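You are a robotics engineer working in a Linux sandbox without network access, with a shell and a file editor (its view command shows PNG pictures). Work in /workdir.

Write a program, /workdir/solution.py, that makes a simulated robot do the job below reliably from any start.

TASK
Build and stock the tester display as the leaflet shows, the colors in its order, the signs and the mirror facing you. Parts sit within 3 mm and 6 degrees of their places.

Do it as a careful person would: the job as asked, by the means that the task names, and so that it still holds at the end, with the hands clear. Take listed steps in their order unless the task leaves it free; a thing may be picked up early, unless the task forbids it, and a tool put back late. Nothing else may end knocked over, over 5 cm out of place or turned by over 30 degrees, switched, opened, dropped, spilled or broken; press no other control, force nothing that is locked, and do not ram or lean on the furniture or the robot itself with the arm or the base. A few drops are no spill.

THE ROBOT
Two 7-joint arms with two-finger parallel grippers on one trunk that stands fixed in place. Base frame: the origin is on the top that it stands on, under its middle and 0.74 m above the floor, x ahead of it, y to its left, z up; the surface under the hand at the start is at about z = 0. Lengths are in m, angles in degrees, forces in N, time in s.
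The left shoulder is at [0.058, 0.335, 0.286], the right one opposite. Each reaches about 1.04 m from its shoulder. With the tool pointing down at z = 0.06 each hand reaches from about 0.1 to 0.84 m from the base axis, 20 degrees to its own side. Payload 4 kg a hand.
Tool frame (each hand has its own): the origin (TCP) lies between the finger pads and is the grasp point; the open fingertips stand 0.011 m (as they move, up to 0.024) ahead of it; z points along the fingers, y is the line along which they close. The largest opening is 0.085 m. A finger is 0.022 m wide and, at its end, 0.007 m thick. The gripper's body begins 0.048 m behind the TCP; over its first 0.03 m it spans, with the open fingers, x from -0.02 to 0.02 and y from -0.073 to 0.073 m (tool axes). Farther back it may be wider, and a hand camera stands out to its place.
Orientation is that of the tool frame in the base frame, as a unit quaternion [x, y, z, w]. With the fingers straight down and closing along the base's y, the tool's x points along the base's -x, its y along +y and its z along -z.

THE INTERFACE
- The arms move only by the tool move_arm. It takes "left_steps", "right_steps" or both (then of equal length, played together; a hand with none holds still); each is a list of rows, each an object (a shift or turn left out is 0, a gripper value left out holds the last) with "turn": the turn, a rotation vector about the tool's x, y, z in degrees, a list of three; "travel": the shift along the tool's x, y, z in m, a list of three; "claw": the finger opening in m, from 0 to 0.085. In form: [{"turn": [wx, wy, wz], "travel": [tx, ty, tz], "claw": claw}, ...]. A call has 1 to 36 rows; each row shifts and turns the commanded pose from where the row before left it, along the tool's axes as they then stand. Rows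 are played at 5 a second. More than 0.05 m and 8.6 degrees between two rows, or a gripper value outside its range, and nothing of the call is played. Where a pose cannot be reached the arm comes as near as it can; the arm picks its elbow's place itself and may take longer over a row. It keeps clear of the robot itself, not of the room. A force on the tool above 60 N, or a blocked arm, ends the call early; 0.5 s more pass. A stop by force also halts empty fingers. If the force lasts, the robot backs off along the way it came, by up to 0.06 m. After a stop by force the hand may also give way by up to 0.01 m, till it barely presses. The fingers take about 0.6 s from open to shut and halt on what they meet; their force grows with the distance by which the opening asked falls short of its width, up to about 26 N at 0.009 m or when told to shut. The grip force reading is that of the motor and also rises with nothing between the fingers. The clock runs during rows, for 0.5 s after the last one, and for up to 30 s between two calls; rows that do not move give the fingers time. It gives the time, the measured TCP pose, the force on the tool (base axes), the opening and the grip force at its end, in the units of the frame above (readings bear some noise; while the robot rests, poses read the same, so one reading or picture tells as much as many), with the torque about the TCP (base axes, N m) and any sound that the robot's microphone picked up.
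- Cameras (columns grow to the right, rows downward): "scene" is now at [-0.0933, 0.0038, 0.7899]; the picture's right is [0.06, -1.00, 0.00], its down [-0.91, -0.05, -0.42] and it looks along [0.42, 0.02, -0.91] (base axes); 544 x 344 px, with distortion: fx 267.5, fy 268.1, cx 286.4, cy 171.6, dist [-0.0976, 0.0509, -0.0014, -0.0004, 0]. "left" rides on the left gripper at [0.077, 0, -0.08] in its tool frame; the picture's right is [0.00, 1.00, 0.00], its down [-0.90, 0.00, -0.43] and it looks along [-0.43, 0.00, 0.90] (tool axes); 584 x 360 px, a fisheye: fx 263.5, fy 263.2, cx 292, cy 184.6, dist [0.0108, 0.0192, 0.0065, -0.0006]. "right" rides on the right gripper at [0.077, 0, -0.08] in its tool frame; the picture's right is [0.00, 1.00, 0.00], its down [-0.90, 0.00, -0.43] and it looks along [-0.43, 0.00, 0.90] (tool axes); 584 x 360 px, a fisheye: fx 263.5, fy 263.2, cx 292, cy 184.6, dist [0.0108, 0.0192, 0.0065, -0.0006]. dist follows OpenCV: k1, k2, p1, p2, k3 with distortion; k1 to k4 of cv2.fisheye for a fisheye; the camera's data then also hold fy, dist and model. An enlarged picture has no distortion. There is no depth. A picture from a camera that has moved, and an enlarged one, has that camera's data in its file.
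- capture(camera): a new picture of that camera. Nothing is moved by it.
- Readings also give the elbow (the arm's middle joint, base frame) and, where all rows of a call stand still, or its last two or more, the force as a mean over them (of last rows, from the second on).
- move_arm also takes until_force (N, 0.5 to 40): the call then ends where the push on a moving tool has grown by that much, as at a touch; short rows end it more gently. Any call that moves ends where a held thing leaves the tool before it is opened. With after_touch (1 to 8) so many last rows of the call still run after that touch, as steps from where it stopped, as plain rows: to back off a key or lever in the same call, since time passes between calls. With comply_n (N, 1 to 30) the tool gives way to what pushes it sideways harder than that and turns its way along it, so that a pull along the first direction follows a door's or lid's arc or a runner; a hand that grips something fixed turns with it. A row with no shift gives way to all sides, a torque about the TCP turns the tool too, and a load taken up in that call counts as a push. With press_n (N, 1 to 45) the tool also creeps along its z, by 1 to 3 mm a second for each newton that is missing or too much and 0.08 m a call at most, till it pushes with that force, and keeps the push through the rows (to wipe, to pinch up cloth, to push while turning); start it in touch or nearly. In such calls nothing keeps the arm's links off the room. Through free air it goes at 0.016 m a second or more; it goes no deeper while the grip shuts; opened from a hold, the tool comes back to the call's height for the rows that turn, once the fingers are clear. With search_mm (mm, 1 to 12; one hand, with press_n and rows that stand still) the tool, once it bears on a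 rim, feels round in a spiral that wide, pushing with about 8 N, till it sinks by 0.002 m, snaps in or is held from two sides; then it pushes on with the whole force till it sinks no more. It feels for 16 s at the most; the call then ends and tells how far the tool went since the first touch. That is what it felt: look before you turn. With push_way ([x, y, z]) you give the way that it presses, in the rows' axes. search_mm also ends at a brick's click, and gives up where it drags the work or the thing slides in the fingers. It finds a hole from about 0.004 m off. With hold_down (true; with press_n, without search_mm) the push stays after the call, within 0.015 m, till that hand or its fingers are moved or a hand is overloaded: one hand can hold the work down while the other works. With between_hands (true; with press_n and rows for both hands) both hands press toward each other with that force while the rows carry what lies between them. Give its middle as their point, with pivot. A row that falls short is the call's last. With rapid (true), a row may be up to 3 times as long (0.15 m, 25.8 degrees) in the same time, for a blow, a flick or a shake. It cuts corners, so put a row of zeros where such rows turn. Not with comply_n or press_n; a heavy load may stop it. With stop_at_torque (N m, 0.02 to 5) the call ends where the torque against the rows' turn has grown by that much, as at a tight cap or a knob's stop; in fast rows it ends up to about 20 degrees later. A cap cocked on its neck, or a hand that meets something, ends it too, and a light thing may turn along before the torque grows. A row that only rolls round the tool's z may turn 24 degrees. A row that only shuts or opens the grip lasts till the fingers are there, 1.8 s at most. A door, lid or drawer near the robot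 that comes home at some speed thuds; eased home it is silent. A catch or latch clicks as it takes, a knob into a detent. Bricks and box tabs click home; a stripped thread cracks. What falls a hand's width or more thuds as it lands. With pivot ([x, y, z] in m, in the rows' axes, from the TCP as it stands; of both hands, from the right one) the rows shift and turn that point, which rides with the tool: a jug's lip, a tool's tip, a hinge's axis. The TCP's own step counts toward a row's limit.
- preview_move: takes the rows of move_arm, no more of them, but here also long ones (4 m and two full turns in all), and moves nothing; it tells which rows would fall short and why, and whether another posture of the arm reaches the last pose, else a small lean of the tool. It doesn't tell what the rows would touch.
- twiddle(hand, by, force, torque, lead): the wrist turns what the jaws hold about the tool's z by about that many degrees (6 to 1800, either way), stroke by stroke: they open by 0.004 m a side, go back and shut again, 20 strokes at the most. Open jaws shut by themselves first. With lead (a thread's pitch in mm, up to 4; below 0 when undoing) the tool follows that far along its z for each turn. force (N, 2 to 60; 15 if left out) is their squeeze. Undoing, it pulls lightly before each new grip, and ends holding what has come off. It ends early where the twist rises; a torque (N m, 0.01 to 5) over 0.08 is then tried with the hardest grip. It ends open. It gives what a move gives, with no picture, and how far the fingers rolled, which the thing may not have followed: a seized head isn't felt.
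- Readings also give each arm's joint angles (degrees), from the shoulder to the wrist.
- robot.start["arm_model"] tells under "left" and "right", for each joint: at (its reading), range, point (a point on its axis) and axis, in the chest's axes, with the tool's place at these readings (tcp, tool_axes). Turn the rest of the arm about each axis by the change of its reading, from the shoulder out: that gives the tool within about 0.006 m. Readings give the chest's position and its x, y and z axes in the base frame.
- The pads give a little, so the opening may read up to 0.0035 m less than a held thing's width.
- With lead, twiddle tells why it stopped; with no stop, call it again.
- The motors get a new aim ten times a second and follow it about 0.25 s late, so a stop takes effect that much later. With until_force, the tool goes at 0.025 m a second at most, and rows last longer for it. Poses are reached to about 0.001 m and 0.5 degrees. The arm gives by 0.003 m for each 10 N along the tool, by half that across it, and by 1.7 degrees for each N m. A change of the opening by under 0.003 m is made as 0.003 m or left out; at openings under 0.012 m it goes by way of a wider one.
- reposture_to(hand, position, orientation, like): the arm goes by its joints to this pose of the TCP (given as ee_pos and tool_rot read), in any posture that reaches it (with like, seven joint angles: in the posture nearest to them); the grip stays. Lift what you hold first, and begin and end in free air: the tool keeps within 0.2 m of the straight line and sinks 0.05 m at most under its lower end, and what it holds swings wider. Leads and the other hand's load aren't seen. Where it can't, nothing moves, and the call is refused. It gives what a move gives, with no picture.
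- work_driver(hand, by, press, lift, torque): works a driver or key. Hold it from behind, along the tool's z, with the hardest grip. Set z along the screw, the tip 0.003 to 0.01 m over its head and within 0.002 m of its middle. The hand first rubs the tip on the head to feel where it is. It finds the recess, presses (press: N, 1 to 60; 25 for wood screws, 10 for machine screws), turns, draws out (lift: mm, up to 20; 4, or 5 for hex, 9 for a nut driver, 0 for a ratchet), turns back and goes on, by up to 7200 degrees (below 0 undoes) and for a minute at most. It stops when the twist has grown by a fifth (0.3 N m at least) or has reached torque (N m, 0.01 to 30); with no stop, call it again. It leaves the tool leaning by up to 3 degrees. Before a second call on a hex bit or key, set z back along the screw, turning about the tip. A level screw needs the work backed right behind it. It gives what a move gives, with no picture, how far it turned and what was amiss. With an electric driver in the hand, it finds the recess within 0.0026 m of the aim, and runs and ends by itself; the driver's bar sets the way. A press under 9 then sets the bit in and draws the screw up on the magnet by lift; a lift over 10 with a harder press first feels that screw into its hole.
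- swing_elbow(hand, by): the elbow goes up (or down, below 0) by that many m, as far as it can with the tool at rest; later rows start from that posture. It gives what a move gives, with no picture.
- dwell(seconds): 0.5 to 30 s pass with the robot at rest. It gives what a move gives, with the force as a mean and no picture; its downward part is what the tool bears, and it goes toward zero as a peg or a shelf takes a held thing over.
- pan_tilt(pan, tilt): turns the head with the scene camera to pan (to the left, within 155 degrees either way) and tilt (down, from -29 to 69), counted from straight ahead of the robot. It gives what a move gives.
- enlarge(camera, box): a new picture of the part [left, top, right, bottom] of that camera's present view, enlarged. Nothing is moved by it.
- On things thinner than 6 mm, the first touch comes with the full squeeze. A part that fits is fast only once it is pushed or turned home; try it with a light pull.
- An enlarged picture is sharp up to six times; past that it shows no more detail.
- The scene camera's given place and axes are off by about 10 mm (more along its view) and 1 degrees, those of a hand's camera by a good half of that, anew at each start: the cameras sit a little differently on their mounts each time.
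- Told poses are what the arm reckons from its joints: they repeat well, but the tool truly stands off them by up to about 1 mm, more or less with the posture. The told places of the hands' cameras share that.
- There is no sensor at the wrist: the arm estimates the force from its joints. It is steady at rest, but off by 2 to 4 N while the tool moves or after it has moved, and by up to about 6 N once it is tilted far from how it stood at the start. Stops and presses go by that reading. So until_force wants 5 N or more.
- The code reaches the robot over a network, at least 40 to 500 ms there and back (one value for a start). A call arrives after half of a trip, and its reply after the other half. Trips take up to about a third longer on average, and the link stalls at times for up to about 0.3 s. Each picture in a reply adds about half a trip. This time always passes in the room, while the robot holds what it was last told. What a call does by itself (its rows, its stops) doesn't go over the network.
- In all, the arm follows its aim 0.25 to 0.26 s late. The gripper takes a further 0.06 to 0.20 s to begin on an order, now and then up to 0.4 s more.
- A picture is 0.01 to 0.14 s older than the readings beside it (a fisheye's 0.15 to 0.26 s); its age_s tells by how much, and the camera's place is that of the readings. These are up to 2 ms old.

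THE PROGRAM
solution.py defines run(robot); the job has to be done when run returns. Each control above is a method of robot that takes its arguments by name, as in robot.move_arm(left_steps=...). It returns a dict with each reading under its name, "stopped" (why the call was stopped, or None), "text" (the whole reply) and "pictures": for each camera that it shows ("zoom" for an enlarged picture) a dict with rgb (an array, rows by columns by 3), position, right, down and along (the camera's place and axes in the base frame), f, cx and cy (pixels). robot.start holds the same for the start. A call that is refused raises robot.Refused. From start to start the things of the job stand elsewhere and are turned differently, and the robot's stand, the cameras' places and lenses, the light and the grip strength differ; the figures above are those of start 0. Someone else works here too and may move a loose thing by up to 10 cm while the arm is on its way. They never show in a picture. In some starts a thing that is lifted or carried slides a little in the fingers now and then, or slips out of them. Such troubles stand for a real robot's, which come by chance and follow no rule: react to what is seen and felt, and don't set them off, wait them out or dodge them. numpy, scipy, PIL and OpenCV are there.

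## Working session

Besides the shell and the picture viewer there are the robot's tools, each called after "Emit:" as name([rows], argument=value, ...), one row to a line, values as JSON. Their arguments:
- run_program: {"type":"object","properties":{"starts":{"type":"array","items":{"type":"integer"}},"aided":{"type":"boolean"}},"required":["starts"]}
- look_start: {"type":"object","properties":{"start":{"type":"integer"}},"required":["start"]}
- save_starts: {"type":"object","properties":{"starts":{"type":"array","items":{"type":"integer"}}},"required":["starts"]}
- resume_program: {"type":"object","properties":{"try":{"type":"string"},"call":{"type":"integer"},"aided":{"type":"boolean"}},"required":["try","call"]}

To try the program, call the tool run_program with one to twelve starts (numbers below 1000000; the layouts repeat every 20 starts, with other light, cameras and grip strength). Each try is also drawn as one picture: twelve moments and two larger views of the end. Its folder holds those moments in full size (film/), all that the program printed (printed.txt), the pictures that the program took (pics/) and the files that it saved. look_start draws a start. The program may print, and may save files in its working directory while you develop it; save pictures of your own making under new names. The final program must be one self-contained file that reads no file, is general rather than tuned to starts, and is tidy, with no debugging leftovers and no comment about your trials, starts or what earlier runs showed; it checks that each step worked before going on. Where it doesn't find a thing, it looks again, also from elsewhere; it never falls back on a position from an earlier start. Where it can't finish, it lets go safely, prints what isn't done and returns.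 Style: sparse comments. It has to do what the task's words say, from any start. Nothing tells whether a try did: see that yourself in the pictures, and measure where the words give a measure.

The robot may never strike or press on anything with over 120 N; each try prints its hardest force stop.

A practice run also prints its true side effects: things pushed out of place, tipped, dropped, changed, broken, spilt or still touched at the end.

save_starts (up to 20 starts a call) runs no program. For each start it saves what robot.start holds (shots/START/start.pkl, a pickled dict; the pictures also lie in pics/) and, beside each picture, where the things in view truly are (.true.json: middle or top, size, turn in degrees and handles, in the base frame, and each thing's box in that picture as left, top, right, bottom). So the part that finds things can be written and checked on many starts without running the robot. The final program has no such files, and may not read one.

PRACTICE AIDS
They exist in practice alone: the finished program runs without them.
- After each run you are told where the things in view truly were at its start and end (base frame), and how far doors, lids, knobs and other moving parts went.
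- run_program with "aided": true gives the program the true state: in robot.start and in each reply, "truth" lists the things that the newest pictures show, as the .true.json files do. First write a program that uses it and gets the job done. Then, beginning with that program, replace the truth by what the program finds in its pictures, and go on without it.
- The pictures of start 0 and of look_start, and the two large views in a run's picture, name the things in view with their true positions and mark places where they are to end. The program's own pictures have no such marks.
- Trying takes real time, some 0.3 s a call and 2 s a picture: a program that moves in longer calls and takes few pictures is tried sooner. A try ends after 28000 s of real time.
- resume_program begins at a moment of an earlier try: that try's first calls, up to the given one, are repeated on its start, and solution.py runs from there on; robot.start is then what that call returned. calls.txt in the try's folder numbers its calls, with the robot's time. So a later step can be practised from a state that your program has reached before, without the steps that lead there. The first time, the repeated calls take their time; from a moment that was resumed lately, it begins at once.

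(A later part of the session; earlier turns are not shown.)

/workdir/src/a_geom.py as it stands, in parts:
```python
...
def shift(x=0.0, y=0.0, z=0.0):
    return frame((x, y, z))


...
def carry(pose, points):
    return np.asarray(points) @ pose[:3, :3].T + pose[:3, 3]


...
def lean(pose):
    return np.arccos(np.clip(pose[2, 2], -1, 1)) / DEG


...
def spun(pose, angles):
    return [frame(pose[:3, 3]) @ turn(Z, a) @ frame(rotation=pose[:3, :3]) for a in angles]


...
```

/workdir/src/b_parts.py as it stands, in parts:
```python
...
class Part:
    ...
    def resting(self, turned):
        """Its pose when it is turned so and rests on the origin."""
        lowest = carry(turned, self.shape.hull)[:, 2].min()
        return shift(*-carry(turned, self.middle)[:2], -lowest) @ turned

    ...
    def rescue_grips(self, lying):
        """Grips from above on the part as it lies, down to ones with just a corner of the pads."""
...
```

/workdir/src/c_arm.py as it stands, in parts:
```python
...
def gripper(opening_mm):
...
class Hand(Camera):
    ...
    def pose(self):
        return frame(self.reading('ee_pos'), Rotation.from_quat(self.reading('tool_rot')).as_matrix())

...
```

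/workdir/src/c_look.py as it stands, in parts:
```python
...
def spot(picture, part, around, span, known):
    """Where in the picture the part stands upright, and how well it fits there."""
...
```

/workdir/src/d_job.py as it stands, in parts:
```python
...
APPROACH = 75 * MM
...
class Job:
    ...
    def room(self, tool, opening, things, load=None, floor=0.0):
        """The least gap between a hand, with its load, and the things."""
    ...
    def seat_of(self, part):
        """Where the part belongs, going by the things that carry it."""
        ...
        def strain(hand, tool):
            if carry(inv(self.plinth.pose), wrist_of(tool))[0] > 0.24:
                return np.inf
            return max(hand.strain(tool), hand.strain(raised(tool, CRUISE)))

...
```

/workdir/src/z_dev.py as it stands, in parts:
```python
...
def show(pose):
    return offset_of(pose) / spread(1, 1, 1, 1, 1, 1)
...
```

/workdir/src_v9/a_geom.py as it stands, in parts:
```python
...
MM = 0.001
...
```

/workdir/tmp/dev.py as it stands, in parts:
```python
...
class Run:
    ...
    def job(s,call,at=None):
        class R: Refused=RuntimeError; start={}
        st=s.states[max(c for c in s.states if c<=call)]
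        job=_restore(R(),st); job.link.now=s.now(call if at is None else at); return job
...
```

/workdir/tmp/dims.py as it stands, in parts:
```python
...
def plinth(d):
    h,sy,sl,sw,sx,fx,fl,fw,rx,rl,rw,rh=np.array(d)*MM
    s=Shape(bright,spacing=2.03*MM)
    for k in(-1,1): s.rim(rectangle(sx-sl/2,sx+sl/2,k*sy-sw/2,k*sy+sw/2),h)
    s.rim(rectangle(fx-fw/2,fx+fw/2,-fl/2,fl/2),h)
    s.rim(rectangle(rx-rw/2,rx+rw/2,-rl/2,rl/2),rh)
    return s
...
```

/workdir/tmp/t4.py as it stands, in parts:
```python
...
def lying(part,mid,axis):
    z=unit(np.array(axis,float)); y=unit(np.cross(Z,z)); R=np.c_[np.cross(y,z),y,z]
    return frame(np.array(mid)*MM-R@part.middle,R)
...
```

```bash
cd /workdir && sed -n 1,330p src/d_job.py
```

```text
# ---------------------------------------------------------------- the job

CRUISE = 0.27
APPROACH = 75 * MM
HOVER = 16 * MM
TOUCH, BUMP, PUSH, KNOCK = 6.0, 9.0, 12.0, 18.0   # N


def viewpoint(hand, target, distance, yaw, tip):
    """A hand's pose from which target lies ahead of the fingers in its picture."""
    pose = turn(Z, yaw) @ turn(Y, tip + 180)
    sight = pose[:3, :3] @ np.array([-np.sin(14 * DEG), 0, np.cos(14 * DEG)])
    return frame(target - distance * sight - carry(pose, hand.mount[:3, 3])) @ pose


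def raised(pose, height):
    return shift(z=max(0.0, height - pose[2, 3])) @ pose


class Job:
    def __init__(self, robot):
        self.link = Link(robot)
        self.scene = Camera(self.link, 'scene')
        self.hands = {name: Hand(self.link, name) for name in ('left', 'right')}
        self.parts = kit()
        self.plinth = Plinth('plinth', 0, 0, 0)
        self.trays = []

    def things(self, *without):
        """All that has a known place, as shapes with their poses."""
        return [(part.shape, part.pose) for part in (self.plinth, *self.parts)
                if part.pose is not None and part not in without]

    @property
    def built(self):
        return [self.plinth] + [part for part in self.parts if part.fitted]

    def move_built(self, move):
        for part in self.built:
            part.pose = move @ part.pose

    # ---- getting about

    def room(self, tool, opening, things, load=None, floor=0.0):
        """The least gap between a hand, with its load, and the things."""
        fingers = gripper(round(opening / MM))
        gap = carry(tool, np.vstack([fingers.hull, WRIST.hull]))[:, 2].min() - floor
        for skin, pose in [(shape.skin, pose) for shape, pose in things] + [(BODY, np.eye(4))]:
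            points = carry(inv(tool) @ pose, skin)
            points = points[np.hypot(points[:, 0], points[:, 1]) < 0.2]
            gap = min(gap, fingers.gap_to(points), WRIST.gap_to(points))
            if load:
                gap = min(gap, load[0].gap_to(carry(inv(load[1]), points)))
        return gap

    def way(self, hand, start, goal, part=None, hold=None):
        """Up, across and down, as low as the things allow."""
        things, load, height = self.things(part), None, CRUISE
        opening = hand.opening if part else 0.085
        if part:
            load = part.shape, hold
            height = 0.05 + max(pose[2, 3] - carry(pose @ hold, part.shape.hull)[:, 2].min()
                                for pose in (start, goal))
        while True:
            across = hand.across(raised(start, height), raised(goal, height))
            if height > 0.4 or all((pose[2, 3] >= CRUISE or hand.posture(pose)[3] < JOINT_LIMITS[3] - 2)
                                   and self.room(pose, opening, things, load) > 14 * MM
                                   for pose in trace(across, 0.02, 10)):
                return [*across, goal]
            height += 0.015

    def travel(self, hand, goal, claw=None):
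        path = self.way(hand, hand.pose, goal, hand.held, hand.hold)
        direct = hand.reaches(*path)
        if not direct or (hand.awry and not hand.held):
            note('  reposture', hand.name, hand.reading('joint angles'), show(goal))
            height = path[0][2, 3] + 0.04
            hand.move(raised(hand.pose, height))
            if not hand.reposture(raised(goal, height)) and not direct:
                hand.reposture(raised(self.rest_pose(hand), height))
            path = self.way(hand, hand.pose, goal, hand.held, hand.hold)
        if hand.held:
            hand.go(*path[:-1])
            hand.go(goal, until_force=KNOCK)
        else:
            hand.go(*path, claw=claw)

    def rest_pose(self, hand):
        return shift(0.36, 0.45 * hand.side, 0.32) @ turn(Z, 60 * hand.side) @ turn(Y, 180)

    def park(self, hand):
        if np.linalg.norm(hand.pose[:3, 3] - self.rest_pose(hand)[:3, 3]) > 0.02:
            self.travel(hand, self.rest_pose(hand))

    def clear_for(self, hand):
        for other in self.hands.values():
            if other is not hand:
                self.park(other)

    def tour(self, hand, target, distance, sides):
        """Takes the hand's camera to each (yaw, tip) side of a target that it can reach."""
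        for yaw, tip in sides:
            view = viewpoint(hand, target, distance, yaw * hand.side, tip)
            if hand.strain(view) == np.inf or self.room(view, hand.opening, self.things()) < 14 * MM:
                continue
            try:
                self.clear_for(hand)
                self.travel(hand, view)
            except Trouble:
                continue
            yield hand

    # ---- first looks

    def sight_slots(self, camera, near, span):
        """A picture of the plinth, its pose as that picture shows it, and the share of edges met."""
        picture = camera.look(carry(near, Plinth.shape.hull), span)
        ray = unit(near[:3, 3] - picture.pose[:3, 3])
        for farther in (0, 12, -12, 24, -24, 36, -36, 48, -48):
            poses = spun(frame(farther * MM * ray) @ near, range(-6, 7))
            pose, _ = sweep(picture, Plinth.slots, poses, patch(span + 0.014, 2 * MM), 2 * MM)
            pose, share = settle(picture, [Plinth.slots], pose, spread(10, 10, 10, 2, 2, 2),
                                 reaches=(12, 8, 5, 3, 2))
            if share > 0.9:
                break
        return picture, pose, share

    def find_plinth(self):
        """The bare plinth as the scene camera sees it, or failing that a hand's camera."""
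        tours = (self.tour(hand, 0.3 * X, 0.5, [(0, 10)]) for hand in self.hands.values())
        for camera in itertools.chain([self.scene] * 2, *tours):
            picture = camera.capture()
            near, _ = sweep(picture, Plinth.shape, spun(shift(0.35), range(-45, 46, 3)),
                            patch(0.35, 6 * MM), 6 * MM,
                            allowed=on_colour(picture, Plinth.mask, Plinth.marks))
            picture, pose, share = self.sight_slots(camera, near, 0.03)
            note('plinth', camera.name, share, show(near), show(pose))
            if share > 0.7:
                return shift(*near[:2, 3]) @ turn(Z, heading(pose))
        raise Trouble('the plinth was not found')

    def plinth_views(self, hand):
        """Pictures of the plinth from several sides, each with the plinth's pose in the camera."""
        span = 0.07
        for camera in self.tour(hand, self.plinth.pose[:3, 3], 0.37,
                                ((0, 15), (0, -15), (80, -15), (40, 15), (80, 5), (0, 0), (-30, 0))):
            picture, pose, share = self.sight_slots(camera, self.plinth.pose, span)
            note(hand.name, 'view', share)
            if share > 0.8:
                self.plinth.pose, span = shift(*pose[:2, 3]) @ turn(Z, heading(pose)), 0.025
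                yield picture, inv(picture.pose) @ pose

    def calibrate(self, hand):
        """Finds how the hand's camera sits on its mount, and with that the plinth's true place."""
        views = list(itertools.islice(self.plinth_views(hand), 4))
        if len(views) < 3:
            raise Trouble(f'the {hand.name} camera could not make out the plinth')
        sigma = np.r_[spread(8, 8, 8, 1, 1, 1), spread(30, 30, 0.3, 0.05, 0.05, 5)]
        hull = Plinth.shape.hull

        def posed(picture, x):
            return inv(picture.told @ nudge(x[:6])) @ self.plinth.pose @ nudge(x[6:])

        def misses(x):
            return np.concatenate([(carry(posed(picture, x), hull) - carry(seen, hull)).ravel() / MM
                                   for picture, seen in views] + [x / sigma])

        first = least_squares(misses, np.zeros(12), x_scale=sigma).x
        terms = [(picture, Plinth.slots,
                  lambda x, p=picture, i=12 + 6 * n: nudge(x[i:i + 6]) @ posed(p, first + x[:12]), ())
                 for n, (picture, _) in enumerate(views)]
        arm_error = np.tile(spread(0.25, 0.25, 0.25, 0.03, 0.03, 0.03), len(views))
        x, share = fit(terms, np.r_[sigma, arm_error], (6, 3, 2))
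        x = first + x[:12]
        note(hand.name, share, show(nudge(x[:6])), show(level(self.plinth.pose @ nudge(x[6:]))))
        if share < 0.8:
            raise Trouble(f'the views of the {hand.name} camera do not agree')
        hand.correction = nudge(x[:6])
        self.plinth.pose = level(self.plinth.pose @ nudge(x[6:]))

    def calibrate_scene(self):
        picture, pose, share = self.sight_slots(self.scene, self.plinth.pose, 0.07)
        if share > 0.7:
            self.scene.correction = inv(picture.told) @ self.plinth.pose @ inv(pose) @ picture.pose
        note('scene', share, show(self.scene.correction))

    def leaflet_views(self):
        for y in (0.22, 0.0, 0.44, -0.22):
            region = corners((0.15, y - 0.25, 0), (0.35, y + 0.25, 0.15))
            yield self.scene.look(carry(self.plinth.pose, region), 0)
        for y in (0.2, 0.35, 0.0, -0.2):
            hand = self.hands['left' if y >= 0 else 'right']
            middle = carry(self.plinth.pose, (0.27, y, 0.1))
            for camera in self.tour(hand, middle, 0.42, [(0, -25)]):
                yield camera.look(middle + corners((-0.06, -0.2, -0.1), (0.06, 0.2, 0.1)), 0)

    def read_order(self):
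        hues = next(filter(None, map(read_leaflet, self.leaflet_views())), None)
        if hues is None:
            raise Trouble('the leaflet could not be read')
        rounds = sorted((p for p in self.parts if isinstance(p, Round)),
                        key=lambda p: (-p.seat[0, 3], -p.seat[1, 3]))
        for part, hue in zip(rounds, hues):
            part.paint(hue, [h for other, h in zip(rounds, hues) if type(other) is type(part)])
        note('hues', np.round(hues))

    def views(self, close):
        """Pictures of the table, each with the middle of what it shows."""
        x, y = self.plinth.pose[:2, 3]
        for around in () if close else ((x, y + 0.28), (x, y - 0.29), (0.1, -0.1)):
            region = np.vstack([corners((-0.18, -0.2, 0), (0.18, 0.2, 0.06)), (0.12, 0, 0.22)])
            yield self.scene.look(carry(shift(*around), region), 0), around
        for around in ((0.12, -0.1), (x, y - 0.29), (0.12, 0.15), (x, y + 0.28)):
            hand = self.hands['left' if around[1] > y else 'right']
            for camera in self.tour(hand, np.r_[around, 0], 0.45, [(0, 25 if around[0] < 0.25 else 5)]):
                yield camera.look(carry(shift(*around), corners((-0.2, -0.2, 0), (0.2, 0.2, 0))), 0), around

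    def survey(self, wanted, close=False):
        """Looks over the table till the wanted parts are found; close: with the hands' cameras only."""
        waiting = sorted((p for p in self.parts if not p.fitted), key=lambda p: p.mask is None)
        for picture, around in self.views(close):
            for part in list(waiting):
                centre, span = around, 0.2
                if part.mask is None:
                    if self.parts[-1].pose is None:
                        continue
                    centre, span = carry(self.parts[-1].pose, (-0.07, 0, 0)), 0.09
                pose, share = spot(picture, part, centre, span, self.things(*waiting))
                if share > (0.55 if part.pose is None or part in wanted else 0.8):
                    part.pose = pose
                    waiting.remove(part)
                    note('  found', part.name, round(share, 2), show(pose))
            if not set(wanted) & set(waiting):
                return

    def place_trays(self):
        """Works out where the trays are from what stands in their holders."""
        sides, header = [p.pose for p in self.parts if isinstance(p, Side)], self.parts[-1].pose
        if all(pose is not None for pose in (*sides, header)):
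            self.trays = [(PANEL_TRAY, between(*sides, 0.5)), (TESTER_TRAY, header)]

    def seek(self, part):
        """Looks closely round where a part fell or was last seen. Tells whether it is there."""
        around = part.fell_at if part.pose is None else carry(part.pose, part.middle)[:2]
        if around is None:
            return False
        size, middle = np.ptp(part.shape.hull, axis=0), np.r_[around, part.middle[2]]
        hands = sorted(self.hands.values(), key=lambda hand: -hand.side * around[1])
        for hand in hands:
            hand.claw(0.085)
        sides = ((0, 0), (70, -15), (0, 25), (0, -20), (-40, 10), (40, 20), (90, 15))
        tours = (self.tour(hand, middle, 0.27 + np.linalg.norm(size), sides) for hand in hands)
        region = middle + corners(-size / 2 - (0.09, 0.09, 0), size / 2 + (0.09, 0.09, 0))
        pictures = [camera.look(region) for camera in itertools.islice(itertools.chain(*tours), 3)]
        if not pictures:
            return False
        others = self.things(part)
        for index, (shape, pose) in enumerate(self.trays):
            move, share = settle_together(pictures, [(shape, pose, others)], pose,
                                          spread(3, 3, 0.3, 0.05, 0.05, 1), (10, 6, 3, 2))
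            note('  tray', round(share, 2), show(inv(pose) @ move @ pose))
            if share > 0.4:
                self.trays[index] = shape, move @ pose
        pose, share = spot_fallen(pictures, part, around, others, self.trays)
        note('  sought', round(share, 2), carry(pose, part.middle) / MM, 'lean', round(lean(pose), 1), pose[:3, 2])
        if share > 0.55:
            part.pose = pose
        return share > 0.55

    def follow_display(self):
        """Finds the display again, should it have been pushed away."""
        hull = Plinth.shape.hull
        picture = self.scene.look(carry(self.plinth.pose, hull), 0.11)
        pose, score = sweep(picture, Plinth.shape, spun(self.plinth.pose, range(-30, 31, 2)),
                            patch(0.11, 3 * MM), 3 * MM)
        note('  display', round(score, 2), show(inv(self.plinth.pose) @ pose))
        if score > 0.4 and np.abs(carry(pose, hull) - carry(self.plinth.pose, hull)).max() > 15 * MM:
            self.move_built(pose @ inv(self.plinth.pose))
            members = [(part.shape, part.pose, self.things(part)) for part in self.built]
            move, _ = settle_together([picture], members, pose, spread(6, 6, 0.3, 0.05, 0.05, 2),
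                                      (20, 12, 6, 3))
            self.move_built(move)
            note('  display moved', _, show(self.plinth.pose))

    # ---- handling

    def seat_of(self, part):
        """Where the part belongs, going by the things that carry it."""
        carriers = self.carriers(part)
        if len(carriers) == 1:
            return carriers[0].pose @ inv(carriers[0].seat) @ part.seat
        left, right = (carry(side.pose @ inv(side.seat), (part.seat[0, 3], side.seat[1, 3], part.seat[2, 3]))
                       for side in carriers)
        across = unit(left - right)
        back = unit(np.cross(across, Z))
        return frame((left + right) / 2, np.c_[back, across, np.cross(back, across)])

    def carriers(self, part):
        return [p for p in (self.plinth, *self.parts) if p.name in part.stands_on]

    def choices(self, part, start, goals):
        """Hands and grips with room and reach both at the start and at a goal, the best first."""
        def strain(hand, tool):
            if carry(inv(self.plinth.pose), wrist_of(tool))[0] > 0.24:
                return np.inf
            return max(hand.strain(tool), hand.strain(raised(tool, CRUISE)))

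        def clearance(pose, grip):
            return min(self.room(pose @ grip.pose @ shift(z=-back), opening, things, floor=floor)
                       for back, opening in ((0, grip.width), (0, grip.opening), (APPROACH, grip.opening)))

        things, queue = self.things(part) + (self.trays if toppled(start) else []), []
        floor = np.clip(carry(start, part.shape.hull)[:, 2].min(), 0, TRAY_FLOOR)
        poses, grips = [start @ turn(Z, spin) for spin in part.spins], part.grips()
        if toppled(start) and part.pinches:
            poses, grips = [start], [g for g in part.rescue_grips(start) if clearance(start, g[1]) > MM]
        for (awkward, grip), hand in itertools.product(grips, self.hands.values()):
            starts = [(strain(hand, pose @ grip.pose), pose) for pose in poses]
            for goal in goals if any(here < np.inf for here, _ in starts) else ():
                tool = goal @ grip.pose
                cost = awkward + 4 * (hand.name != part.hand) + strain(hand, tool)
                gap = self.room(tool, grip.width + 8 * MM, things) if cost < np.inf else 0
                for here, pose in starts if gap > MM else ():
                    twist = abs((heading(pose @ grip.pose) - heading(tool) + 180) % 360 - 180)
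                    total = cost + max(0, 4 - gap / MM) + here + twist / 200
                    if total < np.inf:
                        queue.append((total, len(queue), False, hand, pose, grip, goal))
        heapq.heapify(queue)
```

```bash
cd /workdir && sed -n 330,630p src/d_job.py; cat src/z_dev.py
```

```text
        heapq.heapify(queue)
        while queue:
            cost, index, checked, hand, pose, grip, goal = heapq.heappop(queue)
            if any(np.linalg.norm(wrist_of(pose @ grip.pose) - point) < 0.04 for point in part.barred):
                continue
            if checked:
                yield hand, pose, grip, goal
            elif (gap := clearance(pose, grip)) > MM:
                heapq.heappush(queue, (cost + max(0, 7 - gap / MM), index, True, hand, pose, grip, goal))

    def choose(self, part, goals):
        """Brings a hand over the part, for the best grip that the arm can play through."""
        for hand, pose, grip, goal in itertools.islice(self.choices(part, part.pose, goals), 6):
            tool, end = pose @ grip.pose, goal @ grip.pose
            near, lifted = tool @ shift(z=-APPROACH), shift(z=part.sunk + 0.02) @ tool
            hover = shift(z=part.depth + HOVER) @ end
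            note('  grip', hand.name, 'yaw', round(heading(tool) % 360 - 180), round(heading(hover) % 360 - 180), 'lean', round(180 - lean(tool)), round(180 - lean(end)), 'w', grip.width, carry(inv(tool) @ pose, part.middle) / MM, hand.posture(tool).round(), hand.posture(end).round())
            self.clear_for(hand)
            with contextlib.suppress(Trouble):
                self.travel(hand, raised(near, CRUISE), claw=grip.opening)
                if hand.awry:
                    hand.reposture(hand.pose)
                if hand.reaches(near, tool, *self.way(hand, lifted, hover, part, inv(grip.pose)), end):
                    part.pose = pose
                    return hand, grip, goal
            note('TROUBLE in choose')
            part.barred.append(wrist_of(tool))
        raise Trouble(f'the {part.name} is out of reach')

    def bare_spot(self, part):
        """The freest place behind the plinth, where a part can be taken anew."""
        self.clear_for(None)
        spots = [self.plinth.pose @ shift(0.16, y) for y in np.arange(-0.12, 0.13, 0.03)]
        picture = self.scene.look([spot[:3, 3] for spot in spots], 0.06)

        def clutter(spot):
            at = picture.pixels(carry(spot, patch(0.04, 2 * MM)))
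            return picture.sample(picture.cue(bright), at).std()
        return min(spots, key=clutter)

    def check_on(self, hand, part, span):
        """Looks at a waiting part again and makes sure that it is still about there."""
        picture = hand.look(carry(part.pose, part.shape.hull), span + 3 * MM)
        shapes, others, sigma = part.showing, self.things(part), spread(2, 2, 0.7, *part.wobble)
        turns = (0,) if isinstance(part, Round) else range(-4, 5)
        if toppled(part.pose):
            shapes, others, sigma = part.shapes, others + self.trays, spread(2, 2, 1, 1, 1, 3)
        pose, _ = sweep(picture, shapes[0], spun(part.pose, turns), patch(span, MM), MM, others, crop=True)
        pose, share = settle(picture, shapes, pose, sigma, others, reaches=(8, 4, 3, 2))
        note('  look', 0, round(share, 2), show(pose))
        if share < 0.45:
            raise Trouble(f'the {part.name} is not where it was')
        part.pose = pose

    def pick(self, hand, part, grip):
        def short_by(distance):
            return part.pose @ grip.pose @ shift(z=-distance)

        if toppled(part.pose):
            part.barred.append(wrist_of(short_by(0)))
        self.check_on(hand, part, 15 * MM)
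        if hand.pose[2, 3] > short_by(APPROACH)[2, 3] + 0.03:
            hand.go(short_by(APPROACH), until_force=BUMP)
            self.check_on(hand, part, 8 * MM)
        hand.go(short_by(0.03), until_force=BUMP)
        self.check_on(hand, part, 4 * MM)
        hand.go(short_by(0), pace=5 * MM, until_force=BUMP)
        hand.claw(0)
        note('  width', hand.opening / MM, hand.reading('joint angles'))
        if not -3.5 * MM < hand.opening - grip.width < 3 * MM:
            hand.claw(grip.opening)
            raise Trouble(f'the fingers missed the {part.name}')
        hand.held, hand.hold, hand.span = part, inv(hand.pose) @ part.pose, grip.width
        part.home, part.pose = part.pose, None
        hand.go(shift(z=part.sunk + 0.02) @ hand.pose, pace=8 * MM)
        self.gauge(hand)

    def gauge(self, hand):
        """Measures how the part lies in the fingers, where it may have slid."""
        part = hand.held
        pictures = [hand.look(carry(hand.pose @ hand.hold, points), 8 * MM)
                    for points in (part.shape.hull, *part.details)]
        tool = hand.tool_at(pictures[0])
        pose, share = in_fingers(pictures, part, tool, hand.hold, hand.span)
        note('  hold', round(share, 2), show(inv(tool) @ pose @ inv(hand.hold)))
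        if share < 0.3:
            raise Trouble(f'the {part.name} cannot be made out in the fingers')
        hand.hold = inv(tool) @ pose

    def sight(self, hand, part):
        """Measures what carries the held part, from over its seat."""
        carriers, seat = self.carriers(part), self.seat_of(part)
        pictures = [hand.look(carry(seat @ shift(z=part.depth), points))
                    for points in (corners((-0.07, -0.11, 0), (0.07, 0.11, 0)), *part.details)]
        load = [(part.shape, hand.tool_at(pictures[0]) @ hand.hold)]
        members = [(shape, p.pose, self.things(p) + load)
                   for p in (carriers if len(carriers) == 1 else self.built)
                   for shape in (*p.landmarks(pictures[0].pose[:3, 3]), *part.guides)]

        def fitted(start, reaches):
            move, share = settle_together(pictures, [(shape, start @ pose, rest) for shape, pose, rest in members],
                                          seat, spread(2, 2, 0.7, 0.2, 0.2, 0.4), reaches)
            return move @ start, share

        tries = [fitted(np.eye(4), reaches) for reaches in ((10, 6, 3, 2), (30, 18, 10, 6, 3, 2))]
        tries += [fitted(frame(offset), (6, 3, 2)) for offset in patch(2.5 * MM, 2.5 * MM)]
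        move, share = best_of(tries)
        note('  sight', round(share, 2), show(inv(seat) @ move @ seat))
        if share < 0.4:
            raise Trouble(f'the place for the {part.name} is not where it was')
        self.move_built(move)

    def line_up(self, hand, goal):
        """Brings the part's feet over the goal as closely as the aim's steps allow."""
        part = hand.held
        steps = np.array(list(itertools.product(*[range(-n, n + 1) for n in (3, 3, 2, 2, 2, 1)])))
        turns = Rotation.from_rotvec(steps[:, 3:] * AIM_STEP[3:]).as_matrix()
        for attempt in range(6):
            tool = hand.pose
            held = tool @ hand.hold
            feet = (carry(held, part.feet) - tool[:3, 3]) @ turns.transpose(0, 2, 1)
            feet = carry(inv(goal), feet + (tool[:3, 3] + steps[:, :3] * MM)[:, None]) - part.feet
            miss = np.abs(feet[..., :2]).max((1, 2))
            slant = np.linalg.norm(np.cross(turns @ held[:3, 2], goal[:3, 2]), axis=1)
            cost = miss + 0.6 * slant * part.depth + 0.1 * np.abs(feet[..., 2]).max(1)
            cost += 0.02 * MM * np.count_nonzero(steps, axis=1)
            best = cost.argmin()
            note('  line', show(inv(goal) @ held), steps[best], round(miss[best] / MM, 2))
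            now = len(steps) // 2
            if best == now or cost[now] < part.play * (0.6 + 0.08 * attempt):
                break
            hand.step(steps[best])

    def ease_in(self, hand, seat):
        """Lowers the part under a force limit, feeling for the opening if it meets the rim.
        Tells whether it went home."""
        depth = hand.held.depth

        def height():
            return (inv(seat) @ hand.pose @ hand.hold)[2, 3]

        for limit in (TOUCH, PUSH):
            if height() > depth / 5:
                hand.move(shift(z=-height() - depth / 3 - MM) @ hand.pose, pace=MM, until_force=limit)
                note('  down', limit, show(inv(seat) @ hand.pose @ hand.hold), hand.reading('contact_force'))
            if height() > 1.15 * depth:
                return False
        if height() > depth / 2:
            hand.play([{}] * 5, press_n=8, search_mm=3, push_way=(-hand.pose[2, :3]).tolist())
            note('  search', show(inv(seat) @ hand.pose @ hand.hold))
        return -depth / 3 < height() < depth / 2

    def let_go(self, hand):
        part = hand.held
        part.pose, hand.held = hand.pose @ hand.hold, None
        hand.claw(hand.span + 8 * MM)
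        hand.move(hand.pose @ shift(z=-0.05), pace=0.01)

    def set_down(self, hand, place):
        """Puts the held part on a place other than its seat."""
        part = hand.held
        above = shift(z=part.sunk + 8 * MM) @ place
        self.travel(hand, shift(z=HOVER) @ above @ inv(hand.hold))
        self.gauge(hand)
        hand.go(above @ inv(hand.hold), pace=5 * MM, until_force=BUMP)
        if not toppled(place):
            self.line_up(hand, above)
        hand.move(shift(z=-part.sunk - 14 * MM) @ hand.pose, pace=MM, until_force=TOUCH)
        note('  set down', show(inv(place) @ hand.pose @ hand.hold))
        self.let_go(hand)

    def insert(self, hand, part):
        def hover():
            return self.seat_of(part) @ shift(*part.aside, part.depth + HOVER) @ inv(hand.hold)

        self.travel(hand, hover())
        for _ in range(4):
            self.gauge(hand)
            self.sight(hand, part)
            seat = self.seat_of(part)
            above = seat @ shift(z=part.depth + part.headroom)
            path = [pose @ inv(hand.hold) for pose in (seat @ shift(z=part.depth + HOVER), above)]
            if not hand.move(*path, pace=5 * MM, until_force=TOUCH):
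                self.line_up(hand, above)
                if self.ease_in(hand, seat):
                    return self.let_go(hand)
            hand.move(raised(hand.pose, hover()[2, 3]), hover(), pace=4 * MM, until_force=KNOCK)
        raise Trouble(f'the {part.name} would not go in')

    def inspect(self, hand, part):
        """Looks whether a part that was let go sits in its place, in doubt from other sides too."""
        seat, others, released = self.seat_of(part), self.things(part), part.pose
        sigma = spread(1, 1, 1.5, 1, 1, part.wobble[2])
        tour = self.tour(hand, carry(seat, part.middle), 0.36, ((0, -15), (60, -15), (80, 0), (0, 0)))
        for camera in itertools.islice(itertools.chain([hand], tour), 3):
            picture = camera.look(carry(seat, part.shape.hull), 6 * MM)
            pose, share = max((settle(picture, part.shapes, start, sigma, others, reaches)
                               for start in (seat, released) for reaches in ((8, 4, 2), (24, 12, 6, 3, 2))),
                              key=lambda found: found[1])
            off = inv(seat) @ pose
            note('  seated', round(share, 2), show(off))
            if share > 0.4:
                part.pose = pose
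                if lean(off) < 5 and np.abs(carry(off, part.middle) - part.middle).max() < 3 * MM:
                    part.fitted = True
                    return
        raise Trouble(f'the {part.name} does not sit right')

    # ---- the whole job

    def prepare(self):
        for hand in self.hands.values():
            x, y, _ = hand.pose[:3, 3]
            hand.move(frame((min(x, 0.4), y, 0.32), hand.pose[:3, :3]))
        for hand in self.hands.values():
            hand.reposture(self.rest_pose(hand))
        self.clear_for(None)
        self.plinth.pose = self.find_plinth()
        for hand in self.hands.values():
            self.clear_for(hand)
            self.calibrate(hand)
        self.clear_for(None)
        self.calibrate_scene()
        self.read_order()
        self.survey(self.parts)
        self.place_trays()

    def needs_new_grip(self, part):
        if toppled(part.pose) and part.stands_free:
            return True
        movable = part.stands_free or (toppled(part.pose) and part.lying)
        return movable and not any(self.choices(part, part.pose, [self.seat_of(part)]))

    def move_aside(self, part):
        """Stands a part on the bare table, or lays it there so that it can be stood up next."""
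        spot = self.bare_spot(part)
        places = spun(spot, range(0, 360, 30)) if part.stands_free else [self.seat_of(part)]
        if not any(self.choices(part, part.pose, places)):
            ways = [pose for way in part.lying for pose in spun(spot @ part.resting(way), range(0, 360, 45))]
            places = [pose for pose in ways if any(self.choices(part, pose, places))]
        hand, grip, place = self.choose(part, places)
        self.pick(hand, part, grip)
        self.set_down(hand, place)

    def install(self, part):
        for _ in range(2):
            if self.needs_new_grip(part):
                self.move_aside(part)
        hand, grip, _ = self.choose(part, [self.seat_of(part)])
        self.pick(hand, part, grip)
        self.insert(hand, part)
        self.inspect(hand, part)

    def free_hands(self):
        """Puts back what is still held."""
        for hand in self.hands.values():
            if hand.held:
                try:
                    self.set_down(hand, hand.held.home)
                except Trouble:
                    if hand.held:
                        hand.move(shift(z=-0.3) @ hand.pose, pace=4 * MM, until_force=TOUCH)
                        self.let_go(hand)

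    def persist(self, part):
        """Installs a part, looking round anew after each setback."""
        for attempt in range(6):
            try:
                if attempt or part.pose is None:
                    self.clear_for(None)
                    self.follow_display()
                    disturbed = attempt > 1 or part.home is not None
                    if not (disturbed and self.seek(part)):
                        self.clear_for(None)
                        self.survey([part], close=attempt % 2 == 0)
                if part.pose is None:
                    raise Trouble(f'the {part.name} was not found')
                return self.install(part)
            except Trouble as trouble:
                note('TROUBLE', trouble)
                print(f'Setback: {trouble}.')
                self.free_hands()

    def build(self):
        for part in self.parts:
            if not part.fitted and all(p is self.plinth or p.fitted for p in self.carriers(part)):
                self.persist(part)
        self.clear_for(None)

    def run(self):
        try:
            self.prepare()
            self.build()
        except Trouble as trouble:
            print(f'Stopped: {trouble}.')
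        missing = [part.name for part in self.parts if not part.fitted]
        print(f'Not done: {", ".join(missing)}.' if missing else 'The display is complete.')


def run(robot):
    Job(robot).run()


import pickle as _pickle
np.set_printoptions(precision=2, suppress=True, linewidth=200)
_NOTES = []
def note(*a):
    _NOTES.append(' '.join(map(str, a)))
def show(pose):
    return offset_of(pose) / spread(1, 1, 1, 1, 1, 1)
class _Spy:
    def __init__(s, robot):
        s._r, s.start, s.Refused, s.log = robot, robot.start, robot.Refused, [('start', {}, robot.start)]
    def __getattr__(s, name):
        def f(**k):
            r = getattr(s._r, name)(**k)
            s.log.append((name, k, r))
            for p in r.get('pictures', {}).values(): p['call'] = len(s.log) - 1
            if r.get('stopped'): note('   [%d] stopped:' % (len(s.log) - 1), r['stopped'][:70])
            if 'leant' in r['text']: note('   [%d] LEANT' % (len(s.log) - 1))
            snd = [l for l in r['text'].split('\n') if 'sound' in l or 'heard' in l or 'microphone' in l]
            if snd: note('   [%d]' % (len(s.log) - 1), snd)
            return r
        return f
_fits = []
_settle = settle_together
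def settle_together(ps, members, pivot, sigma, reaches):
    got = _settle(ps, members, pivot, sigma, reaches)
    for p in ps:
        old = [f for f in _fits[-3:] if f['call'] == p.data.get('call')]
        if old and old[-1]['share'] >= got[1]: continue
        marks = []
        for shape, pose, blockers in members:
            seen = inv(p.pose) @ got[0] @ pose
            pts, found, normals, strength = p.find_edges(shape, seen, 3, blockers)
            at = p.image_of(carry(seen, pts))
            marks.append(np.c_[at, ((at - found) * normals).sum(1), strength])
        _fits[-3:] = [f for f in _fits[-3:] if f['call'] != p.data.get('call')]
        _fits.append(dict(call=p.data.get('call'), marks=np.vstack(marks), before=members[0][1], after=got[0] @ members[0][1], share=got[1],
                          correction=inv(p.told) @ p.pose, tool=[b[1] for b in p.blockers]))
    return got
_states = {}
_paint = Round.paint
def _p(s, hue, rivals): s.hue = hue; _paint(s, hue, rivals)
Round.paint = _p
def _state(job):
    cams = [job.scene, *job.hands.values()]
    return dict(parts=[{k: copy.deepcopy(v) for k, v in vars(p).items() if k not in ('shape', 'mask', 'outline')} for p in (job.plinth, *job.parts)],
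                cams=[dict(correction=c.correction, balance=c.balance, mounts=getattr(c, 'mounts', [])[-9:],
                           lens={**c.lens, 'rgb': c.lens['rgb'].shape}) for c in cams],
                trays=[p for _, p in job.trays], spans=[h.span for h in job.hands.values()],
                held=[(job.parts.index(h.held) if h.held else None, h.hold) for h in job.hands.values()])
def _restore(spy, st):
    spy.start = dict(st['now'], **spy.start)
    spy.start['pictures'] = {n: {**c['lens'], 'rgb': np.full(c['lens']['rgb'], 99, np.uint8)} for n, c in zip(('scene', 'left', 'right'), st['cams'])}
    job = Job(spy)
    for p, d in zip((job.plinth, *job.parts), st['parts']):
        vars(p).update(d)
        if 'hue' in d: p.paint(d['hue'], [e['hue'] for e in st['parts'] if 'hue' in e and e['name'][:3] == d['name'][:3]])
    for c, d in zip([job.scene, *job.hands.values()], st['cams']):
        c.correction, c.balance, c.mounts = d['correction'], d['balance'], d['mounts']
    for h, (i, hold) in zip(job.hands.values(), st['held']):
        h.held, h.hold = (None if i is None else job.parts[i]), hold
    job.trays = list(zip((PANEL_TRAY, TESTER_TRAY), st.get('trays', [])))
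    if not job.trays:
        ps = [p.pose if not p.fitted else p.home for p in (*job.parts[:2], job.parts[-1])]
        if all(p is not None for p in ps): job.trays = [(PANEL_TRAY, between(*ps[:2], 0.5)), (TESTER_TRAY, ps[2])]
    for h, s in zip(job.hands.values(), st.get('spans', [])): h.span = s
    return job
def _marked(name):
    inner = getattr(Job, name)
    def outer(job, *a):
        n = len(job.link.robot.log) - 1
        _states[n + _BASE[0]] = dict(_state(job), now={k: v for k, v in job.link.now.items() if k not in ('pictures', 'truth')})
        note('==' if name == 'persist' else '  --', name.replace('persist', 'install'), [x.name for x in a if hasattr(x, 'name')], 'after call', n + _BASE[0], 'log', n, 'wall %d cpu %d sim %d' % (_time.time() - _T0, _time.process_time(), job.link.now['time']))
        return inner(job, *a)
    setattr(Job, name, outer)
import time as _time
_T0, _BASE = _time.time(), [0]
for _n in ('persist', 'insert'): _marked(_n)
_run = run
def run(robot):
    spy = _Spy(robot)
    try:
        if 'RESUME' in globals():
            _BASE[0] = RESUME[1]
            job = _restore(spy, _pickle.load(open('/workdir/runs/%s/states.pkl' % RESUME[0], 'rb'))[RESUME[1]])
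            resumed(job) if 'resumed' in globals() else job.build()
        else:
            _run(spy)
    finally:
        print('END wall %d cpu %d' % (_time.time() - _T0, _time.process_time()))
        open('notes.txt', 'w').write('\n'.join(_NOTES) + '\n')
        _pickle.dump(spy.log, open('log.pkl', 'wb'))
        _pickle.dump(_fits, open('fits.pkl', 'wb'))
        _pickle.dump(_states, open('states.pkl', 'wb'))
```

```bash
cd /workdir && cat tmp/t4.py tmp/t3.py tmp/x3.py tmp/dev.py tmp/ed.py
```

```text
# offline: plan the rescue of lying parts
exec(open('/workdir/tmp/dev.py').read())
import time
def lying(part,mid,axis):
    z=unit(np.array(axis,float)); y=unit(np.cross(Z,z)); R=np.c_[np.cross(y,z),y,z]
    return frame(np.array(mid)*MM-R@part.middle,R)
def describe(job,part,c):
    hand,pose,grip,goal=c; tool=pose@grip.pose
    return '%s w %d lean %d->%d mid in tool %s goal z %s'%(hand.name,grip.width*1000,180-lean(tool),180-lean(goal@grip.pose),carry(inv(tool)@pose,part.middle)*1000,goal[:3,2])
def plan(job,part):
    spot=job.plinth.pose@shift(0.16,0)
    for step in range(3):
        t=time.time()
        if not job.needs_new_grip(part):
            c=next(job.choices(part,part.pose,[job.seat_of(part)]),None); print('   final',c and describe(job,part,c),'%.0f s'%(time.time()-t)); return bool(c)
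        places=spun(spot,range(0,360,30)) if part.stands_free else [job.seat_of(part)]
        if not any(job.choices(part,part.pose,places)):
            ways=[pose for way in part.lying for pose in spun(spot@part.resting(way),range(0,360,45))]
            places=[pose for pose in ways if any(job.choices(part,pose,places))]
        c=next(job.choices(part,part.pose,places),None)
        print('   stage',len(places),c and describe(job,part,c),'%.0f s'%(time.time()-t),flush=True)
        if not c: return False
        part.pose=c[3]
if __name__=='__main__':
  R0=Run('018_start49')
  for name,mid,axis in (('tester 3',[319.7,-306.7,13.6],[.08,1,0]),('tester 1',[256.1,-291.2,14.5],[.11,-.99,0])):
    job=R0.job(140); P={p.name:p for p in job.parts}; P['mirror'].pose=job.seat_of(P['mirror'])
    part=P[name]; part.pose=lying(part,mid,axis); print(name); plan(job,part)
  R=Run('020_start1004'); job=R.job(294); P={p.name:p for p in job.parts}; part=P['pot 2']
  part.pose=lying(part,[212,-360,24],[-.7,-.7,0]); print('pot'); plan(job,part)
exec(open('/workdir/tmp/dev.py').read())
import time
R0=Run('018_start49'); R=Run('027_start49'); R.states={0:R0.states[140]}
R.log[0]=('start',{},{**R0.states[140]['now'],**R.log[0][2]})
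job=R.job(0); P={p.name:p for p in job.parts}
tr=[(TESTER_TRAY,P['header sign'].pose)]
cases=[('tester 3',(68,71,74),'tester',['mirror']),('tester 1',(116,119,122),'tester',['mirror','tester 3']),('tester 4',(45,48,51),'tester',['mirror']),('pot 2',(164,167,170),'pot',['mirror','tester 3','tester 1']),('mirror',(19,22),'mirror',[]),('header sign',(234,),'header',['mirror','tester 3','tester 1'])]
ims=[];ids=[]
for name,calls,key,gone in cases:
    if sys.argv[1:] and name[0] not in sys.argv[1]: continue
    part=P[name]; pics=[R.pic(c)[2] for c in calls]; part.home=part.pose
    known=job.things(part,*[P[g] for g in gone])+tr
    t=time.time(); pose,share=spot_fallen(pics,part,part.pose[:2,3],known)
    mid=carry(pose,part.middle)
    T=None
    for c in range(calls[-1],calls[0]-8,-1):
        T=T or R.truth(c,key,mid)
    print(name,'share %.2f'%share,mid*1000,'lean %.1f'%lean(pose),'axis',pose[:3,2],'truth',T and (T['centre'],T['tilt'],T['yaw']),'%.0f s'%(time.time()-t),flush=True)
    ims+=[overlay(p,[(s,pose,known) for s in part.shapes]) for p in pics[:2]]; ids+=calls[:2]
sheet(ims,4,'tmp/a.png',480,ids)

RESUME=('018_start49',140)
import random
_play = Hand.play
_DROP = {}
def _dropping(self, rows, **options):
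    if self.held and _DROP.get('rows') is not None:
        if _DROP['rows'] < len(rows):
            k = _DROP.pop('rows')
            rows = [dict(r) for r in rows[:k + 1]] + [dict(r) for r in rows[k + 1:k + 3]] + [{}] * 3 + [{'claw': 0}, {}, {}]
            rows[k]['claw'] = self.held.width + 0.004
            note('  DROP', self.held.name, 'row', k)
        else:
            _DROP['rows'] -= len(rows)
    return _play(self, rows, **options)
Hand.play = _dropping
def truth(job, name):
    note('   TRUTH', [t for t in job.link.now.get('truth', []) if name in t['name']])
def drop_test(job, part, rows):
    try:
        hand, grip, _ = job.choose(part, [job.seat_of(part)])
        _DROP['rows'] = rows
        job.pick(hand, part, grip)
        job.insert(hand, part)
    except Trouble as t:
        note('TROUBLE', t, show(hand.pose))
    _DROP.clear()
    if part.home is None: return
    target = np.r_[part.home[:2, 3], 0]
    for camera in itertools.islice(job.tour(hand, target, 0.33, ((0, 0), (70, -10), (0, 20), (-40, 10), (40, 20))), 3):
        camera.look(target + corners((-0.11, -0.11, 0), (0.11, 0.11, 0.03)))
        note('  VIEW', part.name, len(job.link.robot.log) - 1)
    truth(job, part.name.split()[0] if 'small' not in part.name else 'small')
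def resumed(job):
    P = {p.name: p for p in job.parts}
    for name, rows in (('mirror', 9), ('tester 4', 5), ('tester 3', 8), ('tester 2', 10), ('tester 1', 12), ('pot 1', 8), ('pot 2', 10), ('pot 3', 11), ('small sign', 8), ('header sign', 12)):
        note('== install', [name], 'after call 0 log', len(job.link.robot.log) - 1)
        drop_test(job, P[name], rows)
    job.clear_for(None)
    job.scene.capture()
import sys,pickle,glob,os,numpy as np,cv2
sys.path.insert(0,'/workdir/tmp')
from lib import sheet
np.set_printoptions(precision=2,suppress=True,linewidth=200)
src=''.join(open(f'/workdir/src/{n}.py').read() for n in ('a_geom','b_parts','c_arm','c_look','d_job','z_dev'))
exec(compile(src,'solution','exec'),globals())
class Run:
    def __init__(s,name):
        d=f'/workdir/runs/{name}/'
        s.log,s.fits,s.states=(pickle.load(open(d+f+'.pkl','rb')) for f in ('log','fits','states'))
        s.cams=s.states[max(s.states)]['cams'] if s.states else None
    def now(s,call):
        now={}
        for n,k,r in s.log[:call+1]: now.update(r)
        return now
    def job(s,call,at=None):
        class R: Refused=RuntimeError; start={}
        st=s.states[max(c for c in s.states if c<=call)]
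        job=_restore(R(),st); job.link.now=s.now(call if at is None else at); return job
    def pic(s,call):
        job=s.job(max(call,min(s.states)),call); n,k,r=s.log[call]
        cam={'scene':job.scene,**job.hands}[k['camera']]
        return job,cam,cam.picture(list(r['pictures'].values())[0])
    def fit(s,call): return [f for f in s.fits if f['call']==call][-1]
    def truth(s,call,name,near):
        ts=[t for t in s.log[call][2].get('truth',[]) if name in t['name']]
        return min(ts,key=lambda t:np.linalg.norm(np.array(t['centre'])-near)) if ts else None
    def stage(s,name):
        """calls at which install / insert of a part began"""
        out=[]
        f=[p for p in ('notes.txt','printed.txt') if os.path.exists(s.dir+p)]
def overlay(p,members,scale=2):
    im=np.uint8(np.clip((np.clip(p.rgb,0,255)/255.)**.8*255,0,255)); im=cv2.resize(im,None,fx=scale,fy=scale,interpolation=cv2.INTER_CUBIC)
    for shape,pose,blockers in members:
        seen=inv(p.pose)@pose
        pts,found,normals,strength=p.find_edges(shape,seen,3,blockers)
        at=p.image_of(carry(seen,pts)); r=((at-found)*normals).sum(1)
        for (u,v),rr,s in zip(at,r,strength):
            cv2.circle(im,(int((scale*u+(scale-1)/2)*8),int((scale*v+(scale-1)/2)*8)),7*scale,(0,255,0) if abs(rr)<1.2 and s>1.5 else (255,0,0) if s>1.5 else (0,160,255),-1,cv2.LINE_AA,3)
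    return im
def installs(run):
    """(part name, first call, last call)"""
    d=f'/workdir/runs/{run}/'; f=d+'notes.txt' if os.path.exists(d+'notes.txt') else d+'printed.txt'
    L=[(l.split("'")[1],int(l.split(' log ')[1].split()[0])) for l in open(f) if l.startswith('== install')]
    return [(n,a,b) for (n,a),(_,b) in zip(L,L[1:]+[(0,10**6)])]
def sub(path, old, new, count=1):
    s=open(path).read()
    assert old in s, (path, old)
    open(path,'w').write(s.replace(old,new,count))
def cut(path, a, b, new):
    s=open(path).read()
    i=s.index(a); k=s.index(b,i) if b else len(s)
    open(path,'w').write(s[:i]+new+s[k:])
A,B,C,L,J,D=[f'/workdir/src/{n}.py' for n in ('a_geom','b_parts','c_arm','c_look','d_job','z_dev')]
```

```bash
cd /workdir && cat > tmp/t5.py <<'EOF'
exec(open('/workdir/tmp/t4.py').read().split("if __name__")[0])
R0=Run('018_start49'); job=R0.job(140); P={p.name:p for p in job.parts}; P['mirror'].pose=job.seat_of(P['mirror'])
part=P['tester 3']; spot=job.plinth.pose@shift(0.16,0)
print(show(job.plinth.pose))
start=spun(spot@part.resting(part.lying[0]),[90])[0]
print(show(start), carry(start,part.shape.hull).min(0), carry(start,part.shape.hull).max(0))
t=time.time(); G=list(part.rescue_grips(start)); print(len(G),time.time()-t)
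things=job.things(part)+job.trays
seen=set()
for a,g in G:
    tool=start@g.pose
    key=(round(180-lean(tool)),round(180-lean(g.pose)),round(g.width*1000))
    c=[job.room(tool@shift(z=-b),o,things) for b,o in ((0,g.width),(0,g.opening),(APPROACH,g.opening))]
    if min(c)>MM and key not in seen:
        seen.add(key)
        goal=[(round(job.room(p@g.pose,g.width+8*MM,job.things(part))*1000),[round(h.strain(p@g.pose),1) for h in job.hands.values()]) for p in spun(spot,range(0,360,60))]
        print(key,round(a,1),np.array(c)*1000,[round(h.strain(tool),1) for h in job.hands.values()],goal)
print(time.time()-t)
EOF
python tmp/t5.py 2>&1 | sed 's/np.float64//g'
```

```text
[287.58  59.97   0.05  -0.07   0.07  -0.2 ]
[407.34  59.56   9.87 -69.22  69.38  69.04] [ 0.4   0.06 -0.  ] [0.42 0.14 0.02]
1750 0.29152917861938477
(15, 90, 78) 4.0 [ 1.97  4.57 24.87] [(0.5), (0.0)] [(-45, [inf, inf]), (-38, [inf, (0.0)]), (-36, [inf, (1.4)]), (-36, [inf, inf]), (-36, [(0.0), inf]), (-36, [(2.0), inf])]
(30, 90, 78) 6.7 [ 1.42  3.76 62.5 ] [(1.6), (0.9)] [(-45, [inf, inf]), (-36, [inf, (0.0)]), (-36, [inf, inf]), (-36, [inf, inf]), (-36, [(0.0), inf]), (-45, [inf, inf])]
(45, 90, 78) 5.0 [ 1.63  3.54 56.64] [(2.1), (2.3)] [(-36, [inf, inf]), (-36, [inf, (0.0)]), (-36, [inf, inf]), (-36, [(0.0), inf]), (-36, [(0.0), inf]), (-45, [inf, inf])]
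(0, 90, 78) 2.5 [ 1.75  4.44 31.56] [(0.0), (0.0)] [(-42, [inf, inf]), (-41, [inf, (0.8)]), (-36, [inf, (0.0)]), (-36, [inf, inf]), (-36, [(0.3), inf]), (-36, [(0.0), inf])]
16.336163997650146
```

```bash
cd /workdir && cat > tmp/t5.py <<'EOF'
exec(open('/workdir/tmp/t4.py').read().split("if __name__")[0])
R0=Run('018_start49'); job=R0.job(140); P={p.name:p for p in job.parts}; P['mirror'].pose=job.seat_of(P['mirror'])
part=P['tester 3']; spot=job.plinth.pose@shift(0.16,0)
start=spun(spot@part.resting(part.lying[0]),[90])[0]
G=list(part.rescue_grips(start)); print(collections.Counter(round(g.width*1000) for a,g in G))
things=job.things(part)+job.trays
print(part.pinches)
for a,g in [x for x in G if x[1].width<.03][:400:13]:
    tool=start@g.pose
    print(round(180-lean(tool)),round(a,1),tool[:3,3]*1000,np.array([job.room(tool,g.width,[])]+[job.room(tool,g.width,[t]) for t in things[:6]])*1000, carry(tool,gripper(20).hull)[:,2].min()*1000)
EOF
python tmp/t5.py 2>&1 | sed 's/np.float64//g'
```

```text
Counter({20: 1400, 78: 350})
((array([0., 1., 0.]), 20, (0, 0, 62)), (array([0., 1., 0.]), 20, (0, 0, 45)), (array([0., 1., 0.]), 20, (0, 0, 28)), (array([0., 1., 0.]), 20, (0, 0, 12)), (array([0., 0., 1.]), 78, (0, 0, 39)))
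45 1.7 [407.51 112.98  18.4 ] [-6.85 -6.85 -6.85 -6.85 -6.85 -6.85 -6.85] -6.84884492959878
45 7.7 [407.49 110.16  28.3 ] [ 3.05 -0.35  3.05  3.05  3.05 -1.47  3.05] 3.054238609951687
30 2.5 [407.51 113.5   23.79] [-2.9 -2.9 -2.9 -2.9 -2.9 -2.9 -2.9] -2.9019996842115092
30 14.3 [407.5  114.59  31.92] [ 5.23 -0.35  5.23  5.23  5.23 -1.48  5.23] 5.225775589643534
15 4.0 [407.51 116.63  28.3 ] [ 1.98 -0.35  1.98  1.98  1.98 -1.48  1.98] 1.9750602306415481
15 3.7 [407.5  108.77  18.96] [-7.36 -7.36 -7.36 -7.36 -7.36 -7.36 -7.36] -7.364594306381256
0 6.7 [407.53 121.59  30.95] [ 6.75 -0.35  6.75  6.75  6.75 -1.49  6.75] 6.753936387790212
0 4.5 [407.5  111.58  25.96] [ 1.77 -0.35  1.77  1.77  1.77 -1.48  1.77] 1.7666892593807826
15 13.3 [407.55 127.45  31.67] [ 5.33 -0.35  0.15  5.33  5.33 -1.49  5.33] 5.329625146310693
15 6.0 [407.51 116.89  30.89] [ 4.55 -0.35  4.55  4.55  4.55 -1.49  4.55] 4.5505414497847045
30 2.7 [407.55 123.33  22.82] [-3.87 -3.87 -3.87 -3.87 -3.87 -3.87 -3.87] -3.8732220569085776
30 8.7 [407.53 123.51  33.11] [ 6.42 -0.35 -2.93  6.42  6.42 -1.5   6.42] 6.420773287885963
45 3.5 [407.56 129.47  24.74] [-0.48 -0.48 -2.93 -0.48 -0.48 -1.5  -0.48] -0.48309190418217157
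45 15.3 [407.56 130.54  32.87] [ 7.65 -0.35 -2.93  7.65  7.65 -1.5   7.65] 7.647271034482969
0 5.0 [407.55 126.59  28.94] [ 4.75 -0.35  4.75  4.75  4.75 -1.49  4.75] 4.747567291970296
0 3.7 [407.5  111.58  21.96] [-2.23 -2.23 -2.23 -2.23 -2.23 -2.23 -2.23] -2.2333042161966667
15 7.7 [407.53 120.94  31.52] [ 5.2  -0.35  5.2   5.2   5.2  -1.48  5.2 ] 5.195506336723739
15 4.5 [407.49 107.74  22.83] [-3.5 -3.5 -3.5 -3.5 -3.5 -3.5 -3.5] -3.499577873236671
30 14.3 [407.5  114.59  31.92] [ 5.23 -0.35  5.23  5.23  5.23 -1.48  5.23] 5.225775589643534
30 6.0 [407.48 103.34  21.4 ] [-5.29 -5.29 -5.29 -5.29 -5.29 -5.29 -5.29] -5.290970599783358
45 2.7 [407.51 109.44  14.87] [-10.38 -10.38 -10.38 -10.38 -10.38 -10.38 -10.38] -10.379867131126229
45 8.7 [407.47  99.54  17.71] [-7.54 -7.54 -7.54 -7.54 -7.54 -7.54 -7.54] -7.538827994630654
45 3.5 [407.56 129.47  24.74] [-0.48 -0.48 -2.93 -0.48 -0.48 -1.5  -0.48] -0.48309190418217157
45 15.3 [407.56 130.54  32.87] [ 7.65 -0.35 -2.93  7.65  7.65 -1.5   7.65] 7.647271034482969
30 5.0 [407.55 126.83  28.87] [ 2.18 -0.35 -2.93  2.18  2.18 -1.5   2.18] 2.18448523090823
15 1.7 [407.55 124.72  21.53] [-4.81 -4.81 -4.81 -4.81 -4.81 -4.81 -4.81] -4.809115982686938
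15 7.7 [407.53 122.24  31.52] [ 5.18 -0.35  5.14  5.18  5.18 -1.49  5.18] 5.181481896357167
45 2.5 [407.44  93.15  21.25] [-4. -4. -4. -4. -4. -4. -4.] -3.995151650949165
45 14.3 [407.43  92.1   29.38] [ 4.14 -0.35  4.14  4.14  4.14 -1.47  4.14] 4.137914850261576
30 4.0 [407.44  95.01  26.41] [-0.28 -0.35 -0.28 -0.28 -0.28 -1.47 -0.28] -0.2803499858795334
30 3.7 [407.44  89.83  15.36] [-11.34 -11.34 -11.34 -11.34 -11.34 -11.34 -11.34] -11.33593317153778
```

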